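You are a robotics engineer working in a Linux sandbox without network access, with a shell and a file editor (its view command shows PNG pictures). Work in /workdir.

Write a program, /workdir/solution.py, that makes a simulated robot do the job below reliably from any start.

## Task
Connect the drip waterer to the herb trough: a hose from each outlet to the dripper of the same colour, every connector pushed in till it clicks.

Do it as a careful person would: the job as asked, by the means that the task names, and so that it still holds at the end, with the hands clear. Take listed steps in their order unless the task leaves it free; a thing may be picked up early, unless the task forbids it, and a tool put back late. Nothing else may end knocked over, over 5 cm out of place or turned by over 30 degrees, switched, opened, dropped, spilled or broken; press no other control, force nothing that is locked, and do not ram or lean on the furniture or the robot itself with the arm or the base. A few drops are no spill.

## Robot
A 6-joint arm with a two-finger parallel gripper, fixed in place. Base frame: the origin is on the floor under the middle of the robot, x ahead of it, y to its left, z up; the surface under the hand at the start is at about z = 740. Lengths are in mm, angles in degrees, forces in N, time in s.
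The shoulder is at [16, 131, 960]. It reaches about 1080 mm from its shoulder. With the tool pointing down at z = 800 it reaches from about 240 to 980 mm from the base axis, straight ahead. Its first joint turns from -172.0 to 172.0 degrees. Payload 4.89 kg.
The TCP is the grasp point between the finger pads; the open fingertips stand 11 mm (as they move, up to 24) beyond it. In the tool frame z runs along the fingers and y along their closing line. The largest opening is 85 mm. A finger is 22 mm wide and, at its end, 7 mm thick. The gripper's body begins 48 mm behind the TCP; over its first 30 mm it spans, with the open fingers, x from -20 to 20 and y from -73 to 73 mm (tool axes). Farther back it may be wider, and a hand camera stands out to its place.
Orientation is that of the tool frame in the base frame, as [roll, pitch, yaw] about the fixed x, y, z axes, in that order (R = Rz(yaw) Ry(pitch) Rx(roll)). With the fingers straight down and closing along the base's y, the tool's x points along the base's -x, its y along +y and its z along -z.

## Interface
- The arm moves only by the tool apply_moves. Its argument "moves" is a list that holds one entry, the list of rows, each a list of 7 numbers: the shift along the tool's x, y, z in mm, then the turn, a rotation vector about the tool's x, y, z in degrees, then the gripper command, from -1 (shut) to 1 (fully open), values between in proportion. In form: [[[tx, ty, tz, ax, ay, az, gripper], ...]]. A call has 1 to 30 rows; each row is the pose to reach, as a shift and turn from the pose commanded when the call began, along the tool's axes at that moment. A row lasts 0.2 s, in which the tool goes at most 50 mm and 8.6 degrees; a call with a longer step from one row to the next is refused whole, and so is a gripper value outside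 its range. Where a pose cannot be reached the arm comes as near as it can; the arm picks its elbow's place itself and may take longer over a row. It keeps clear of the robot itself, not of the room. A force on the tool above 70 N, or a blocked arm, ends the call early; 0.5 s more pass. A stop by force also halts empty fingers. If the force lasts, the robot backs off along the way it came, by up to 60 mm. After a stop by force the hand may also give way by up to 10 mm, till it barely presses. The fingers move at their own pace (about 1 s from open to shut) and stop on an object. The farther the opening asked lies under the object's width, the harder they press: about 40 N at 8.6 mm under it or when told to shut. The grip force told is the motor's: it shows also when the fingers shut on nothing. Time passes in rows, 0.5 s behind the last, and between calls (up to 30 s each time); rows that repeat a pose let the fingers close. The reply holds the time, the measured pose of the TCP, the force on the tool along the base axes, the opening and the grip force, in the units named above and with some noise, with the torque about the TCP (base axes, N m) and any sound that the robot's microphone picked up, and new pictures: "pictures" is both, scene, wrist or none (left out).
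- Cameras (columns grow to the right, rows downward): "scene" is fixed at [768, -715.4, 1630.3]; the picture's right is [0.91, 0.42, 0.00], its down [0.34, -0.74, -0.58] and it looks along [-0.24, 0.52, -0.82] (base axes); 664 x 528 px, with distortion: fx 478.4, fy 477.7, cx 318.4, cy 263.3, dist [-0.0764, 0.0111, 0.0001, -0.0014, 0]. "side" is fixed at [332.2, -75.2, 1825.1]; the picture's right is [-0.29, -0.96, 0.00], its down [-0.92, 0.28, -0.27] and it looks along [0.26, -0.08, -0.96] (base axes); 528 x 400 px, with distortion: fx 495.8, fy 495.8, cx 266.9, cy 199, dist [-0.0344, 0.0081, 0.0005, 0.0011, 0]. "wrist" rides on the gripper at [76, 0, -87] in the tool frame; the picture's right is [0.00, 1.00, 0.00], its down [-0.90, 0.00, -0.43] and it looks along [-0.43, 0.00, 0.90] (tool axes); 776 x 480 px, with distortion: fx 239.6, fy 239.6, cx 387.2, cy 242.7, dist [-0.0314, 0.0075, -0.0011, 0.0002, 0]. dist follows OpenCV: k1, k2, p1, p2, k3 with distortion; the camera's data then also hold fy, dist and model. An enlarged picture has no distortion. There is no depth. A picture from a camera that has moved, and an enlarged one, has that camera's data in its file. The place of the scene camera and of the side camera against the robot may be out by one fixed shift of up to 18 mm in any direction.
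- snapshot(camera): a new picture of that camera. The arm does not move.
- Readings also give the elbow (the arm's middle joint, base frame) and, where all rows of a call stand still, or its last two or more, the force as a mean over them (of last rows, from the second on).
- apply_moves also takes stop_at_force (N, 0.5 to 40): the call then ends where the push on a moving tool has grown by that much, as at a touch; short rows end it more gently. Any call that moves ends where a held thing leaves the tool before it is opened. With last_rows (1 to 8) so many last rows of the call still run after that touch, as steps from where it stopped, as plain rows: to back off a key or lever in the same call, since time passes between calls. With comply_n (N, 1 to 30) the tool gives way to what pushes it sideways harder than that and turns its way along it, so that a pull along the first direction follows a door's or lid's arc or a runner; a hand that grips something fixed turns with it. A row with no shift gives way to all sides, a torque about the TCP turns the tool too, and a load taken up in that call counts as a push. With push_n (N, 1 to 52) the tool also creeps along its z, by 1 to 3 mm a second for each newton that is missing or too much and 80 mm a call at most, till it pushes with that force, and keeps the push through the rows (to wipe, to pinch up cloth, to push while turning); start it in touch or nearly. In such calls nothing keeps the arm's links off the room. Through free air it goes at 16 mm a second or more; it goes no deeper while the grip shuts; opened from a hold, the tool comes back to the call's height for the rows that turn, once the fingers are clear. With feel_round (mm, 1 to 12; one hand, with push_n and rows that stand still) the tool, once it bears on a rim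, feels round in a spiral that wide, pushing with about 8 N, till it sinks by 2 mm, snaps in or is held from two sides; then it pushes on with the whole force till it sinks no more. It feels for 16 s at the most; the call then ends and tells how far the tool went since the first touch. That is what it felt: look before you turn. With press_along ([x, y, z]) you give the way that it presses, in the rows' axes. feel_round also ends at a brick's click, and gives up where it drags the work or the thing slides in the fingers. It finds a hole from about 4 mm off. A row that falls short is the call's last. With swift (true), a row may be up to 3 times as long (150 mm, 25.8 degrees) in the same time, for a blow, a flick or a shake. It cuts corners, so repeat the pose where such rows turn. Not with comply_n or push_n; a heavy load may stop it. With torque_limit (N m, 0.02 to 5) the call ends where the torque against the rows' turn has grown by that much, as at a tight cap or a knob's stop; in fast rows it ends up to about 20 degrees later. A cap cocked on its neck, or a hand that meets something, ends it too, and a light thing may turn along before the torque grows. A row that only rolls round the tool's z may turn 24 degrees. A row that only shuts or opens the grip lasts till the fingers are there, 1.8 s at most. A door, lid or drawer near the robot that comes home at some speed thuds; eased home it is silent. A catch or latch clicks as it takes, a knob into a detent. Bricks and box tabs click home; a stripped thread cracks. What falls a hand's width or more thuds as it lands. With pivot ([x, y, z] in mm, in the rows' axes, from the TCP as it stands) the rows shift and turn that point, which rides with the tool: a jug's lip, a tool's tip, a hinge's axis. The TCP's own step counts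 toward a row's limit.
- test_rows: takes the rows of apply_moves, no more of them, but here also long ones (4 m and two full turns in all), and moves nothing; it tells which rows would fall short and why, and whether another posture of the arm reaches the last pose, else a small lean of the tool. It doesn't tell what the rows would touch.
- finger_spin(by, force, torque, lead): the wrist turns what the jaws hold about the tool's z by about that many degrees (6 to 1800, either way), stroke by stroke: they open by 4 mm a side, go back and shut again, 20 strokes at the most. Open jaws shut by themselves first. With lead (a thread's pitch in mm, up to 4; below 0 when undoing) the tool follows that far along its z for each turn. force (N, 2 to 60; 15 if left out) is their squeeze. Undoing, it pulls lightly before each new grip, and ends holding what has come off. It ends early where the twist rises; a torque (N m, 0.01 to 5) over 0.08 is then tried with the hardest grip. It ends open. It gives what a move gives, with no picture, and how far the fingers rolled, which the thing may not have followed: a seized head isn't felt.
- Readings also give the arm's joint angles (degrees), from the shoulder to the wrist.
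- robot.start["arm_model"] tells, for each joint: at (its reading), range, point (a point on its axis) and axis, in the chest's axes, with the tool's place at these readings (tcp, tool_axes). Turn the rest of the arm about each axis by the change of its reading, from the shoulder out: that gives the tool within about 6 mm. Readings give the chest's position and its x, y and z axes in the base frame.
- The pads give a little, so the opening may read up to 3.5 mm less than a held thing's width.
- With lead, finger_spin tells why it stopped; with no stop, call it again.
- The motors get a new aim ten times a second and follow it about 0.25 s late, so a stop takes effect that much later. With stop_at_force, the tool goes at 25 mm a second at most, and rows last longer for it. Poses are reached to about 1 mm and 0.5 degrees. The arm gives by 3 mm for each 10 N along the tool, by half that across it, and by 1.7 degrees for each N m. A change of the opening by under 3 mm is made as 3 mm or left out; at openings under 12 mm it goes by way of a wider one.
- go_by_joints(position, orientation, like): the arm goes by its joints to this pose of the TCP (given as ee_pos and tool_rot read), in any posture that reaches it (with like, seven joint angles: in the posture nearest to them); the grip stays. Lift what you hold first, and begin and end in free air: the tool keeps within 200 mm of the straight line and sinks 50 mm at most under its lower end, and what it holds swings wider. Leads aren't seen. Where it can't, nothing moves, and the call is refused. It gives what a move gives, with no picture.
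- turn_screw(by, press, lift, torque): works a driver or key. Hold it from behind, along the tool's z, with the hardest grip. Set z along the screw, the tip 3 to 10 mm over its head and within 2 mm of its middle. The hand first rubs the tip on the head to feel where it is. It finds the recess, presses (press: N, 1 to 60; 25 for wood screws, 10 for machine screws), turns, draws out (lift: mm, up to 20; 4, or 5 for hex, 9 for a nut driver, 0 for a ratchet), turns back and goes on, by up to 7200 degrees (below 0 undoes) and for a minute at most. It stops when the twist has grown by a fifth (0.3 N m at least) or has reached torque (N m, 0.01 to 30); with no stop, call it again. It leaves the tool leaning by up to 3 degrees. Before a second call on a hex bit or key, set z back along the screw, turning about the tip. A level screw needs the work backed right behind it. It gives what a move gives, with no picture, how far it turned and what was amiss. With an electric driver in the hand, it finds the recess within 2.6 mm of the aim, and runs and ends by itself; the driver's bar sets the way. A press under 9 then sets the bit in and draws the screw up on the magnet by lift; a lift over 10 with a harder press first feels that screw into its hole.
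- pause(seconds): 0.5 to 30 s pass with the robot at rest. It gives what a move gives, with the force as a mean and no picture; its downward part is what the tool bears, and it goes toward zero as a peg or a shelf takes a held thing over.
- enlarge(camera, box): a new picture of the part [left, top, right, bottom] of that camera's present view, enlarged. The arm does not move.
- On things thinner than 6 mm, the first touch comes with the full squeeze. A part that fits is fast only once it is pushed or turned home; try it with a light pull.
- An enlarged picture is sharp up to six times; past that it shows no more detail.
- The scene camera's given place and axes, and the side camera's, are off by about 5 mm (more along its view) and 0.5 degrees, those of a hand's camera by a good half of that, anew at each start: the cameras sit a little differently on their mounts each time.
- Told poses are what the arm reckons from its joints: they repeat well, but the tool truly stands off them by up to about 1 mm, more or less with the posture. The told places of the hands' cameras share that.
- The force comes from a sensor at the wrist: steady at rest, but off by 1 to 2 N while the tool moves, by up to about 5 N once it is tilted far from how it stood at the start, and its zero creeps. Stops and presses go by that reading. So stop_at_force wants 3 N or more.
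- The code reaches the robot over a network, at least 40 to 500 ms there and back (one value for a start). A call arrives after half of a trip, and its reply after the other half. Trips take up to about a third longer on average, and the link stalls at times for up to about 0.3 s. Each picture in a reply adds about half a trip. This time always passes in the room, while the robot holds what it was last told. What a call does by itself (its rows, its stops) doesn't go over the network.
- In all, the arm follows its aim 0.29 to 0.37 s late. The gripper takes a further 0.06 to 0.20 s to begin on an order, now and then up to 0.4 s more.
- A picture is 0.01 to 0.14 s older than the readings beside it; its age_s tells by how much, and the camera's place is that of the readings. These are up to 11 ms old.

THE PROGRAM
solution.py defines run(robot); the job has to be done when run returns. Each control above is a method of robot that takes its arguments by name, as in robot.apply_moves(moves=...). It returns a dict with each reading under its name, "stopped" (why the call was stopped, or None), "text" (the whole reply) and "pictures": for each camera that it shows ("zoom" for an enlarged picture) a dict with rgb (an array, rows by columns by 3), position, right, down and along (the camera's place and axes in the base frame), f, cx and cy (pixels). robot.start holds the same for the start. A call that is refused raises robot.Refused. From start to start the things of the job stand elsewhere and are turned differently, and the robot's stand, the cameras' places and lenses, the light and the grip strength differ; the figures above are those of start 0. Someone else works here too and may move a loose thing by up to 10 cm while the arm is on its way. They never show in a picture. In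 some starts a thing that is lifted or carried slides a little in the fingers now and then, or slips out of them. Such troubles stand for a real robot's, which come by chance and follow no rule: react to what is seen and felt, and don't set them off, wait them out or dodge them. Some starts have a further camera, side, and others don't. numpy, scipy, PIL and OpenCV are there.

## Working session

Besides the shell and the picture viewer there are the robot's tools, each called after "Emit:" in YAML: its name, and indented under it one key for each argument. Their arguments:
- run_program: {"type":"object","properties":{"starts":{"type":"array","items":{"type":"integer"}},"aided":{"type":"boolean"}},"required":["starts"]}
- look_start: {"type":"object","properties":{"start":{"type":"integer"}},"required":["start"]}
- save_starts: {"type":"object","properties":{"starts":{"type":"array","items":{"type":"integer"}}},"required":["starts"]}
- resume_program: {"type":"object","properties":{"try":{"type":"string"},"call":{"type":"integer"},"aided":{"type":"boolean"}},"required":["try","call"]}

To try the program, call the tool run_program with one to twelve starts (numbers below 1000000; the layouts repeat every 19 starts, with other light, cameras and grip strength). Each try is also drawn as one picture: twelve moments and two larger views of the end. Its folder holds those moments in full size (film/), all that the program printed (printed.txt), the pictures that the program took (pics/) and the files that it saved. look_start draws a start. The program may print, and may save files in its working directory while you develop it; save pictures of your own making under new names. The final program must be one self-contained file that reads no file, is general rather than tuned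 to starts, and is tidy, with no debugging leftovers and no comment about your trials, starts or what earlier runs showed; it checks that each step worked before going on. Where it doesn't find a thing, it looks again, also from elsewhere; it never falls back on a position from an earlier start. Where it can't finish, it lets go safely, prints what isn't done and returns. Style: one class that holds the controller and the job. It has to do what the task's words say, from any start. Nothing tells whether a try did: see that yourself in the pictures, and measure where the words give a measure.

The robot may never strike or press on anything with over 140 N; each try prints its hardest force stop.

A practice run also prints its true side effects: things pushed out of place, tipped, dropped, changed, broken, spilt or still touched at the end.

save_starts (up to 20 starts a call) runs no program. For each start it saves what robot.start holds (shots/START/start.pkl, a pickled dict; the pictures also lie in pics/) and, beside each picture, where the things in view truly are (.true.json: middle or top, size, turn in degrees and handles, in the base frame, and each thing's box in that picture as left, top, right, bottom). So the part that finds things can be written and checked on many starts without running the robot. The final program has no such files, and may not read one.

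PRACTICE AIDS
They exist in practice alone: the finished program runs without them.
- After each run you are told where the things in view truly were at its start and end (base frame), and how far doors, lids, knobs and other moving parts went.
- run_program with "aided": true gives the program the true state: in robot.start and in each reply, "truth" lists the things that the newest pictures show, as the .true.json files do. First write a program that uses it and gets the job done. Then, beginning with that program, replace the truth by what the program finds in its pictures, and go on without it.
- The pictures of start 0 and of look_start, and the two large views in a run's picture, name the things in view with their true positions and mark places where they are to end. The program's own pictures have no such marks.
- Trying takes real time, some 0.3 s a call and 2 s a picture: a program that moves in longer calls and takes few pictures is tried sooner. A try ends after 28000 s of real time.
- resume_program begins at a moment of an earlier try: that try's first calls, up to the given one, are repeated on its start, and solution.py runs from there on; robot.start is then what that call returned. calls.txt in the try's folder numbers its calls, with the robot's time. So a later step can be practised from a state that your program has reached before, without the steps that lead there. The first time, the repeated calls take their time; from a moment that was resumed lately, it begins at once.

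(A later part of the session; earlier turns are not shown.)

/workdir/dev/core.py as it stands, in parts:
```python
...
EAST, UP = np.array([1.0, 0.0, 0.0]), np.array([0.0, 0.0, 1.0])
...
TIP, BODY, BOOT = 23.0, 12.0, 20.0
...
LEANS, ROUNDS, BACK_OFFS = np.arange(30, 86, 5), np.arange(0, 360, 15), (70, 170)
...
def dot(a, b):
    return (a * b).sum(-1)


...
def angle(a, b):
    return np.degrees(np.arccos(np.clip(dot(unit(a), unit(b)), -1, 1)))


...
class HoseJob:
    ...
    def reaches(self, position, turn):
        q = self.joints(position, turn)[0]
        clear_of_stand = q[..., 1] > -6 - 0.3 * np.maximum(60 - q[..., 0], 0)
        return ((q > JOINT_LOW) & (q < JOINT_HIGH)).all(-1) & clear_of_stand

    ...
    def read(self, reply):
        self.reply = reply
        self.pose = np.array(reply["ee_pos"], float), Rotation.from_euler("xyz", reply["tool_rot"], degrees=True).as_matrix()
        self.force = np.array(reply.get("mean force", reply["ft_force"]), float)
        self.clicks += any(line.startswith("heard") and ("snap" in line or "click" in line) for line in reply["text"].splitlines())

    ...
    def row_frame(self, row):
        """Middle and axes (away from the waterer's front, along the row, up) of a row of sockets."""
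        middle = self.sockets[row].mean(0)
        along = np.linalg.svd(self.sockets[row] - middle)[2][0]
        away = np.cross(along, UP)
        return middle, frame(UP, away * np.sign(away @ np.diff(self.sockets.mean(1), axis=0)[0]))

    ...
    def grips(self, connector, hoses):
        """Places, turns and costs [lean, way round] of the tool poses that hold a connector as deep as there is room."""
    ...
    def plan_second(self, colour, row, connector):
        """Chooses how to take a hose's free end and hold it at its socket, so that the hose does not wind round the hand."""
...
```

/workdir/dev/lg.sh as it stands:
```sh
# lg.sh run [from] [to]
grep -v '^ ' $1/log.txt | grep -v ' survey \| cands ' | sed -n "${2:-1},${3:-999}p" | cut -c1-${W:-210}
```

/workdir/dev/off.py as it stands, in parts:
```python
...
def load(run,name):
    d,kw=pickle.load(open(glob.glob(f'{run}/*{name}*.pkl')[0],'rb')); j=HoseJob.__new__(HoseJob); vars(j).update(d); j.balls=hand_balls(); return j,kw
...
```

View /workdir/runs/012_start28/film/08_632s.png

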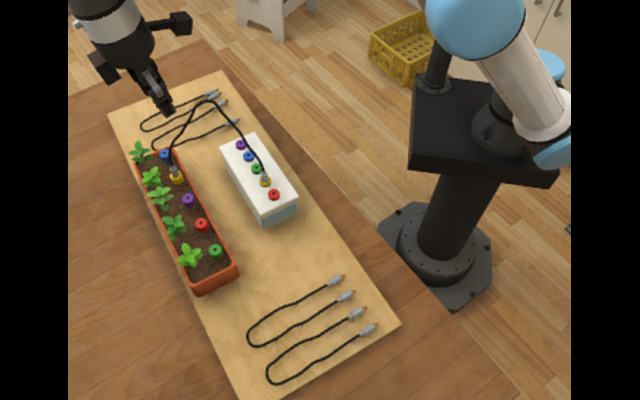

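```bash
cd /workdir; for s in 21 26; do W=180 sh dev/lg.sh runs/012_start$s | grep -v 'held\|trace'; echo; done
```

```text
#53 t74 spares [(118, 217, 759, 408), (118, 337, 758, 408), (118, 377, 758, 408), (118, 257, 758, 408), (119, 417, 758, 408), (118, 297, 759, 408)]
#70 t108 STOP in travel<look_from<survey [ -73 -424 1086] [-0.2 -0.5 -0.4] None
#78 t116 spares [(118, 217, 759, 408), (118, 337, 758, 408), (118, 377, 758, 408), (118, 257, 758, 408), (119, 417, 758, 408), (118, 297, 759, 408), (114, -248, 758, 408), (114, -2
#78 t116 PLAN1 [305 -59 837] from [118 257 758] lean 45 h -57 flop -147 cost 102
#105 t182 CLICK after 12 calls
#155 t256 B [ 269 -126  774] tilt 15 dir 74 err [-0.  0.  1.] tilt 15
#155 t256 PLAN2 [144  52 836] lean 35 g 17 h -57 cost 16
#180 t326 CLICK after 11 calls
#210 t371 inspect [[0, 0, 0, 1, 0], [0, 0, 0, 1, 0]] [0 0 0 1 0] {3: (408, 217, -18, 1033)}
#210 t371 PLAN1 [ 304 -129  837] from [ 114 -208  758] lean 70 h 3 flop -87 cost 57
#237 t446 CLICK after 11 calls
#280 t518 STOP in travel<look_from<survey [  59 -222 1089] [ 0.6 -0.7 -1.4] None
#288 t526 B [ 330 -193  773] tilt 19 dir 139 err [-0. -0.  1.] tilt 20
#288 t526 PLAN2 [144 -28 836] lean 45 g 40 h -12 cost 32
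#313 t591 CLICK after 11 calls
#343 t640 inspect [[0, 1, 0, 1, 0], [0, 1, 0, 1, 0]] [0 1 0 1 0] {1: (408, 223, -83, 1027), 3: (408, 217, -20, 1033)}
#343 t640 PLAN1 [144 -68 836] from [118 337 758] lean 45 h 3 flop -87 cost 141
#353 t674 TROUBLE no loose connector lies where it can be taken well
#357 t689 STOP in go<recover<recover [136 217 778] [1.  0.5 2.6] stopped in row 10: the force on the tool changed b
#387 t736 inspect [[0, 1, 0, 1, 0], [0, 1, 0, 1, 0]] [0 1 0 1 0] {1: (408, 223, -84, 1028), 3: (408, 217, -20, 1033)}
#412 t768 spares [(118, 215, 758, 408), (115, 316, 758, 408), (118, 377, 758, 408), (118, 417, 758, 408)]
#438 t813 spares [(118, 215, 758, 408), (115, 316, 758, 408), (118, 377, 758, 408), (118, 417, 758, 408), (114, -303, 758, 408), (114, -338, 758, 408)]
#438 t813 PLAN1 [144 -68 836] from [115 316 758] lean 45 h 3 flop -87 cost 138
#448 t844 TROUBLE no loose connector lies where it can be taken well
#452 t858 STOP in go<recover<recover [137 213 786] [ 0.4 -0.1  2.5] stopped in row 6: the force on the tool changed by
#482 t906 inspect [[0, 1, 0, 1, 0], [0, 1, 0, 1, 0]] [0 1 0 1 0] {1: (402, 220, -88, 1026), 3: (408, 217, -21, 1033)}
#507 t944 spares [(118, 377, 758, 408), (118, 417, 757, 408), (119, 209, 758, 408)]
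#533 t984 spares [(118, 377, 758, 408), (118, 417, 757, 408), (119, 209, 758, 408), (114, -302, 759, 402), (114, -338, 759, 408)]
#558 t1021 spares [(118, 377, 758, 408), (118, 417, 757, 408), (119, 209, 758, 408), (114, -302, 759, 402), (114, -338, 759, 408)]
#558 t1021 PLAN1 [144 -68 836] from [119 209 758] lean 50 h 3 flop 93 cost 130
#568 t1049 TROUBLE no loose connector lies where it can be taken well
#572 t1066 STOP in go<recover<recover [134 217 791] [0.6 0.  2.6] stopped in row 4: the force on the tool changed by
#589 t1101 STOP in travel<look_from<survey [ -39  -93 1114] [-0.1 -0.9  0.1] None
#594 t1105 STOP in travel<look_from<survey [ -21 -114 1127] [-0.4 -0.6 -0.3] None
#602 t1114 inspect [[0, 1, 0, 1, 0], [0, 1, 0, 1, 0]] [0 1 0 1 0] {1: (408, 224, -84, 1027), 3: (408, 217, -21, 1033)}
#627 t1150 spares [(133, 350, 759, 408), (118, 219, 770, 408)]
#629 t1159 STOP in travel<look_from<survey [ -54  -99 1095] [-0.4 -0.7 -0.1] None
#634 t1163 STOP in travel<look_from<survey [ -53 -102 1095] [ 0.1 -0.6 -0.4] None
#653 t1187 spares [(133, 350, 759, 408), (118, 219, 770, 408), (117, -300, 763, 408), (113, -337, 758, 408)]
#678 t1229 spares [(133, 350, 759, 408), (118, 219, 770, 408), (117, -300, 763, 408), (113, -337, 758, 408)]
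#695 t1257 STOP in travel<look_from<survey [  10 -209 1093] [ 0.2 -1.   0.3] None
#703 t1266 spares [(133, 350, 759, 408), (118, 219, 770, 408), (117, -300, 763, 408), (113, -337, 758, 408)]
#728 t1297 spares [(133, 350, 759, 408), (118, 219, 770, 408), (117, -300, 763, 408), (113, -337, 758, 408)]
#753 t1327 spares [(133, 350, 759, 408), (118, 219, 770, 408), (117, -300, 763, 408), (113, -337, 758, 408)]
#753 t1327 PLAN1 [144 -68 836] from [ 117 -300  763] lean 70 h 3 flop -87 cost 50
#779 t1393 CLICK after 10 calls
#784 t1410 STOP in go<let_go<plug [  47  -75 1007] [ 1.5 -1.6 -2. ] None
#785 t1412 STOP in go<travel<look_from [  47  -75 1007] [ 1.2 -1.9 -2. ] None
#786 t1412 STOP in travel<look_from<survey [  47  -75 1007] [ 1.2 -1.9 -2. ] None
#789 t1415 STOP in go<travel<look_from [  47  -75 1007] [ 1.1 -1.9 -2.2] None
#829 t1462 B [ 191 -123  774] tilt 15 dir 143 err [-1. -0.  2.] tilt 16
#829 t1462 PLAN2 [305  11 837] lean 35 g 61 h -27 cost 62
#856 t1540 CLICK after 11 calls
#886 t1587 inspect [[1, 1, 0, 1, 0], [1, 1, 0, 1, 0]] [1 1 0 1 0] {0: (408, 181, 92, 951), 1: (408, 222, -85, 1029), 3: (408, 247, 44, 1000)}
#886 t1587 PLAN1 [145  92 836] from [118 219 770] lean 45 h -12 flop 78 cost 63
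#893 t1619 STOP in go<take<plug [138 226 788] [ 1.7 -0.1  1.1] stopped in row 15: the force on the tool changed b
#893 t1619 TROUBLE the fingers met something beside a connector
#914 t1653 STOP in travel<look_from<survey [ -51   25 1120] [ 0.7 -1.8 -1.8] None
#919 t1660 STOP in travel<look_from<survey [  35 -146 1166] [ 0.1 -0.8 -0.6] None
#922 t1661 inspect [[1, 1, 0, 1, 0], [1, 1, 0, 1, 0]] [1 1 0 1 0] {0: (408, 180, 92, 950), 1: (408, 222, -84, 1029), 3: (408, 247, 43, 1000)}
#922 t1661 CAPPED
#922 t1661 END 6 3 cpu 257

#49 t68 spares [(-193, 246, 758, 408), (-194, 206, 758, 408), (-192, 287, 758, 408), (-192, 327, 758, 408), (-194, 166, 759, 408), (-191, 367, 757, 408)]
#71 t112 STOP in travel<look_from<survey [-404 -425 1053] [-1.1 -1.  -1.7] None
#74 t113 spares [(-193, 246, 758, 408), (-194, 206, 758, 408), (-192, 287, 758, 408), (-192, 327, 758, 408), (-194, 166, 759, 408), (-191, 367, 757, 408), (-202, -348, 758, 408), (
#74 t113 PLAN1 [  -9 -112  838] from [-194  206  758] lean 35 h -61 flop -151 cost 56
#75 t130 STOP in go<travel<take [-404 -425 1077] [-0.9 -1.9 -1.9] None
#100 t186 CLICK after 10 calls
#150 t264 B [ -44 -174  774] tilt 18 dir 85 err [ 0. -1.  2.] tilt 18
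#150 t264 PLAN2 [-169    1  836] lean 30 g 23 h -76 cost 25
#174 t328 CLICK after 10 calls
#204 t373 inspect [[0, 0, 0, 1, 0], [0, 0, 0, 1, 0]] [0 0 0 1 0] {3: (408, -92, -63, 1035)}
#204 t373 PLAN1 [ -11 -181  838] from [-201 -258  758] lean 35 h -1 flop -91 cost 28
#230 t447 CLICK after 10 calls
#280 t527 B [  17 -246  773] tilt 18 dir 138 err [-0. -1.  1.] tilt 18
#280 t527 PLAN2 [-170  -78  836] lean 35 g 59 h 74 cost 23
#303 t594 CLICK after 9 calls
#333 t639 inspect [[0, 1, 0, 1, 0], [0, 1, 0, 1, 0]] [0 1 0 1 0] {1: (408, -102, -156, 1016), 3: (408, -91, -63, 1035)}
#333 t639 PLAN1 [-171 -119  836] from [-203 -389  758] lean 30 h -166 flop -76 cost 109
#361 t732 CLICK after 11 calls
#365 t744 STOP in go<let_go<plug [-117 -106  959] [-0.1  0.2 -3.3] stopped in row 12: the force on the tool changed b
#367 t750 STOP in go<let_go<plug [-86 -99 934] [-1.1  0.5 -2.4] stopped in row 14: the force on the tool changed b
#369 t757 STOP in go<let_go<plug [-80 -47 909] [ 0.  -1.  -1.4] stopped in row 21: the force on the tool changed b
#371 t762 STOP in go<let_go<plug [-63 -72 884] [-1.9  0.8 -1.6] stopped in row 13: the force on the tool changed b
#373 t770 STOP in go<let_go<plug [-112  -36  920] [ 1.3 -0.7 -3.1] stopped in row 11: the force on the tool changed b
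#376 t782 STOP in go<let_go<plug [-139  -89  956] [ 0.9  0.2 -2. ] stopped in row 18: the force on the tool changed b
#396 t813 STOP in travel<look_from<survey [-361 -308 1110] [-0.2 -1.6 -2.2] None
#423 t846 B [-186 -190  774] tilt 17 dir 60 err [ 0. -1.  1.] tilt 17
#423 t846 PLAN2 [ -8 -41 838] lean 35 g 141 h -46 cost 17
#450 t930 CLICK after 10 calls
#480 t978 inspect [[1, 1, 0, 0, 0], [1, 1, 0, 1, 0]] [1 1 0 0 0] {0: (414, -89, -83, 1037), 1: (408, -65, -110, 1004), 3: (408, -159, -77, 958)}
#525 t1052 B [-84 -21 771] tilt 38 dir 43 err [ 0. -1.  2.] tilt 38
#525 t1052 PLAN2 [-170    1  836] lean 45 g -136 h -76 cost 27
#548 t1113 CLICK after 9 calls
#578 t1160 inspect [[1, 1, 0, 1, 0], [1, 1, 0, 1, 0]] [1 1 0 1 0] {0: (408, -82, -97, 1036), 1: (408, -62, -112, 1005), 3: (414, -125, -97, 1022)}
#578 t1160 PLAN1 [-170   41  836] from [-193  246  758] lean 45 h -46 flop 44 cost 71
#603 t1236 CLICK after 9 calls
#652 t1311 B [-105   70  773] tilt 20 dir 165 err [-0. -1.  1.] tilt 21
#652 t1311 PLAN2 [ -7  29 838] lean 30 g 52 h 14 cost 87
#661 t1349 TROUBLE the fingers missed a connector
#684 t1395 STOP in travel<look_from<survey [-365 -306 1165] [-1.9 -2.6 -2.7] None
#692 t1404 inspect [[1, 1, 0, 1, 1], [1, 1, 0, 1, 0]] [1 1 0 1 0] {0: (408, -83, -98, 1035), 1: (408, -61, -111, 1005), 3: (414, -125, -99, 1023), 4: (312, -73, 70, 803)}
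#706 t1434 STOP in travel<look_from<survey [-364 -207 1110] [-1.5 -3.1 -3. ] None
#729 t1471 STOP in travel<look_from<survey [-465 -292 1111] [-1.5 -2.4 -2.5] None
#737 t1481 B [-276   63  754] tilt 82 dir -173 err [ 0. -2.  2.] tilt 82
#737 t1481 PLAN2 [ -7  29 838] lean 30 g -173 h -1 cost inf
#737 t1481 TROUBLE the free end of a hose cannot be taken
#762 t1519 inspect [[1, 1, 0, 1, 1], [1, 1, 0, 1, 0]] [1 0 0 1 0] {0: (408, -82, -98, 1034), 1: (438, -105, -98, 1019), 3: (414, -124, -100, 1022), 4: (306, -75, 69, 804)}
#804 t1594 STOP in travel<look_from<survey [-410 -236 1096] [-1.6 -2.9 -2.2] None
#807 t1595 B [-276   63  755] tilt 82 dir -172 err [-0. -2.  2.] tilt 82
#807 t1595 PLAN2 [ -7  29 838] lean 30 g -172 h -1 cost inf
#807 t1595 TROUBLE the free end of a hose cannot be taken
#832 t1632 inspect [[1, 1, 0, 1, 1], [1, 1, 0, 1, 0]] [1 1 0 1 0] {0: (408, -81, -99, 1035), 1: (408, -62, -112, 1005), 3: (414, -125, -98, 1022), 4: (408, -62, 87, 761)}
#878 t1704 B [-276   63  754] tilt 82 dir -172 err [-0. -1.  2.] tilt 82
#878 t1704 PLAN2 [ -6  29 838] lean 30 g -172 h -1 cost inf
#878 t1704 TROUBLE the free end of a hose cannot be taken
#903 t1743 inspect [[1, 1, 0, 1, 1], [1, 1, 0, 1, 0]] [1 0 0 1 0] {0: (414, -82, -99, 1035), 1: (438, -104, -97, 1018), 3: (414, -123, -99, 1023), 4: (384, -59, 84, 772)}
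#903 t1743 CAPPED
#903 t1743 END 7 2 cpu 273
```

```bash
cd /workdir; ls runs/012_start26/*.png runs/012_start26/film; ls runs/012_start21/*.png; cat dev/mont.py; grep -n '#6[56][0-9] \|#66[0-9] ' runs/012_start26/log.txt | cut -c1-200
```

```text
runs/012_start26/film.png

runs/012_start26/film:
00_0s.png
01_48s.png
02_96s.png
03_170s.png
04_278s.png
05_387s.png
06_615s.png
07_811s.png
08_1009s.png
09_1245s.png
10_1457s.png
11_1744s.png
runs/012_start21/film.png
import sys,cv2,numpy as np,glob
def mont(files,out,cols=3,w=520,h=340):
    ims=[]
    for f in files:
        im=cv2.imread(f); s=min(w/im.shape[1],h/im.shape[0]); im=cv2.resize(im,None,fx=s,fy=s,interpolation=cv2.INTER_AREA)
        o=np.zeros((h,w,3),np.uint8); o[:im.shape[0],:im.shape[1]]=im[:h,:w]
        cv2.putText(o,f.split('/')[-1][:-4],(3,14),0,.45,(0,255,255),1); ims.append(o)
    while len(ims)%cols: ims.append(ims[0]*0)
    cv2.imwrite(out,np.vstack([np.hstack(ims[i:i+cols]) for i in range(0,len(ims),cols)]))
if __name__=='__main__':
    cols=int(sys.argv[1]); w=1500//cols
    mont(sys.argv[2:],'/tmp/m.png',cols,w,int(w*.66))
750:  .#650 t1310.7 p [ 671.7   61.6 1088.1] F [-0.66, -0.92, -2.54] w 29.7 q [ -11   37    0   46   48   81 -144] 
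751:#652 t1311 survey [-99  69 775] 5
752:#652 t1311 cands [(0.83, 0.92), (0.73, 0.93), (0.67, 0.82), (0.57, 0.75), (0.55, 0.72), (0.63, 0.62), (0.54, 0.64), (0.51, 0.65), (0.61, 0.55), (0.54, 0.6), (0.52, 0.61), (0.51, 0.58), (0.55, 0.5)
753:#652 t1311 trace 402 [[-170, 40, 874], [-135, 37, 926], [-80, 33, 961], [-20, 44, 970], [-41, 57, 913], [-69, 60, 855], [-97, 68, 796]]
754:#652 t1311 B [-105   70  773] tilt 20 dir 165 err [-0. -1.  1.] tilt 21
755:#652 t1311 PLAN2 [ -7  29 838] lean 30 g 52 h 14 cost 87
756:  .#653 t1329.5 p [ 671.7   61.5 1088.1] F [-1.29, -0.87, -2.6] w 29.7 q [ -11   37    0   46   48   81 -144] 
757:  .#654 t1333.5 p [ 428.2  123.4 1087.1] F [-0.8, -2.6, -2.1] w 29.7 q [-11 -25   0 120 102  76 -23] 
758:  .#655 t1335.1 p [428.2 123.2 957.7] F [-0.8, -1.8, -2.7] w 29.7 q [-11 -19   0 137 125  76 -24] 
759:  .#656 t1336.2 p [428.1 123.3 957.8] F [-0.71, -1.82, -2.72] w 29.7 q [-11 -19   0 137 125  76 -24] 
760:  .#657 t1341.2 p [443.9 144.9 861.3] F [0.6, -2.1, -0.9] w 29.7 q [ -7  -2   0 143 149  76 -19] 
761:  .#658 t1342.4 p [443.9 144.9 861.4] F [0.5, -2.29, -1.08] w 29.7 q [ -7  -2   0 143 149  76 -19] 
762:  .#660 t1346.9 p [457.7 162.  795. ] F [-0.9, -2.8, 0.2] w 29.7 q [ -4  13   0 144 165  77 -16] 
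763:  .#661 t1349.1 p [457.8 162.7 796.2] F [-0.37, 0.05, 1.08] w 4.0 q [ -4  13   0 143 165  77 -16] 
764:#661 t1349 TROUBLE the fingers missed a connector
765:  .#662 t1350.4 p [457.8 162.7 796.5] F [-0.4, -2.0, -1.1] w 4.0 q [ -4  13   0 143 165  77 -16] 
766:  .#663 t1352.4 p [457.6 162.3 796.6] F [-0.94, -2.77, -0.58] w 29.9 q [ -4  13   0 143 165  77 -16] 
767:  .#664 t1359.3 p [443.7 142.9 882.3] F [-0.3, -2.1, -2.6] w 29.9 q [ -7  -6   0 141 144  76 -19] 
768:  .#665 t1365.5 p [431.3 125.8 959.5] F [-0.5, -1.8, -2.3] w 29.9 q [-11 -18   0 136 125  76 -23] 
769:  .#666 t1372.3 p [ 430.6  125.9 1077.8] F [-0.3, -1.5, -2.3] w 29.9 q [-11 -24   0 122 104  76 -23] 
770:  .#667 t1373.8 p [ 430.3  125.7 1089.6] F [-0.5, -2.4, -2.6] w 29.9 q [-11 -25   0 120 102  76 -23] 
771:  .#668 t1374.8 p [ 430.4  125.7 1089.5] F [-0.37, -2.46, -2.56] w 29.9 q [-11 -25   0 120 102  76 -23] 
772:  .#669 t1376.2 p [ 537.8   68.3 1121.4] F [0.7, -1.3, -2.8] w 29.9 q [ -7   2   0  90  83  92 -21] 
```

```bash
cd /workdir; python3 dev/mont.py 3 runs/012_start26/film/{07,08,09,10,11}*.png runs/012_start21/film/11*.png
```

```text
(no output)
```

View /tmp/m.png

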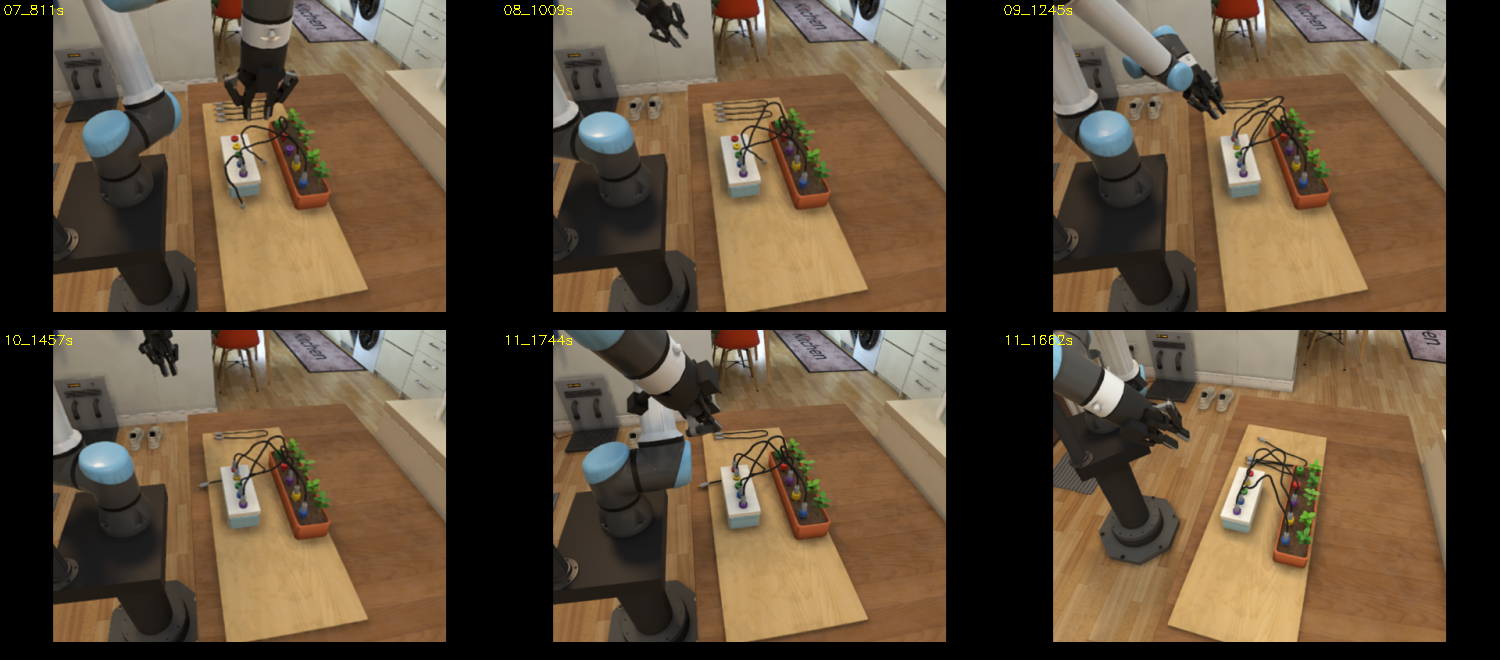

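```bash
cd /workdir; cat >> dev/off.py <<'E'
def jb(j):
    W,A=j.row_frame(0); A=A.copy(); A[:,1]=np.cross(Z,A[:,0]); u,v=A[:,0],A[:,1]
    return W,u,v,(lambda P:np.stack([(P-W)@u,(P-W)@v,P[...,2]],-1).round().astype(int)),(lambda a:np.round(np.degrees(np.arctan2(a@v,a@u))).astype(int))
E
cat > dev/t13.py <<'E'
exec(open('/workdir/dev/off.py').read())
run,n=sys.argv[1:3]
j,kw=load(run,n+'_plan2'); W,u,v,bo,hd=jb(j); c,row,con=kw['colour'],kw['row'],kw['con']
print('shoulder',bo(j.shoulder),'B',bo(con[0]),'sock',bo(j.sockets[row,c]))
for k,h in j.hoses.items(): print(k,bo(h[::8]).tolist())
others=[h for o,h in j.hoses.items() if o!=c]
g=j.grips(con,others+[j.hoses[c][:-6]]); s=j.grips((j.sockets[row,c]+BODY*UP,-UP),others)
for name,x in (('grip',g),('seat',s)):
    H=hd(x[1][0,:,:,2]-dot(x[1][0,:,:,2],con[1] if name=='grip' else -Z)[:,None]*(con[1] if name=='grip' else -Z)); o=np.argsort(H); print(name,' '.join('%4d'%h for h in H[o]))
    for l in (0,1,3,5,8): print('%4d'%LEANS[l],' '.join('%4.0f'%k if np.isfinite(k) else '   .' if j.reaches(p,t) else '   r' for k,p,t in zip(x[2][l][o],x[0][l][o],x[1][l][o])))
cost,grip,seat=j.plan_second(c,row,con); print(cost,angle(grip[1][:,2],con[1]),hd(grip[1][:,2]),hd(seat[1][:,2]))
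E
python3 dev/t13.py runs/012_start26 0652
```

```text
shoulder [-336  -49  960] B [ 65 109 773] sock [163  69 838]
0 [[0, -80, 868], [5, -82, 915], [23, -78, 959], [47, -68, 999], [77, -59, 1034], [111, -53, 1012], [126, -44, 967], [149, -23, 931], [161, -2, 891]]
1 [[0, -40, 868], [26, -43, 900], [67, -56, 922], [98, -71, 955], [112, -80, 998], [106, -54, 984], [129, -75, 950], [152, -107, 924], [159, -137, 889]]
3 [[162, -71, 870], [149, -72, 916], [119, -67, 953], [91, -58, 990], [57, -57, 1023], [23, -50, 1000], [12, -23, 962], [12, 13, 931], [2, 37, 891]]
4 [[0, 80, 868], [17, 76, 911], [54, 73, 941], [96, 73, 963], [141, 78, 975], [145, 94, 938], [119, 96, 898], [101, 100, 855], [80, 105, 812]]
grip -179 -163 -148 -133 -119 -105  -91  -77  -62  -47  -31  -15    1   17   32   47   61   75   89  103  118  133  149  165
  30    r    .    .    .    .    .    .    .    .    .    .    .    .   62    .    .    .    .    .    .    .    .    .    r
  35    r    .    .    .    .    .    .    .    .    .    .    .    .    .    .    .    .    .    .    .    .    .    .    r
  45    r    .    .    .    .    .    .    .    .    .    .    .    .    r    .    .    .    .    .    .    .    .    .    r
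  55    r    .    .    .    .    .    .    .    .    .    .    .    r    r    r    r    .    .    .    .    .    .    .    r
  70    r    .    .    .    .    .    .    .    r    .    .    r    r    r    r    r    .    .    .    .    .    .    r    r
seat -166 -151 -136 -121 -106  -91  -76  -61  -46  -31  -16   -1   14   29   44   59   74   89  104  119  134  149  164  179
  30    .    .    .    .    .    .    .    5    3    2    2    2    6   10   16   41    .    .    .    .    .    .    r    r
  35    .    .    .    .    .    .    .    3    2    1    1    1    7   15   24   46    .    .    .    .    .    .    r    r
  45    r    .    .    .    .    .    .    6    4    4    4    7    .   25   46   64    .    .    .    .    .    .    r    r
  55    r    .    .    .    .    .    r    r    8    8    7    .    .    .   62   75    .    .    .    .    .    .    r    r
  70    r    r    .    .    .    r    r    r    r    r    r    r    r    r    .    .    .    .    .    .    .    r    r    r
87.04231606967257 30.00000004232123 52 14
```

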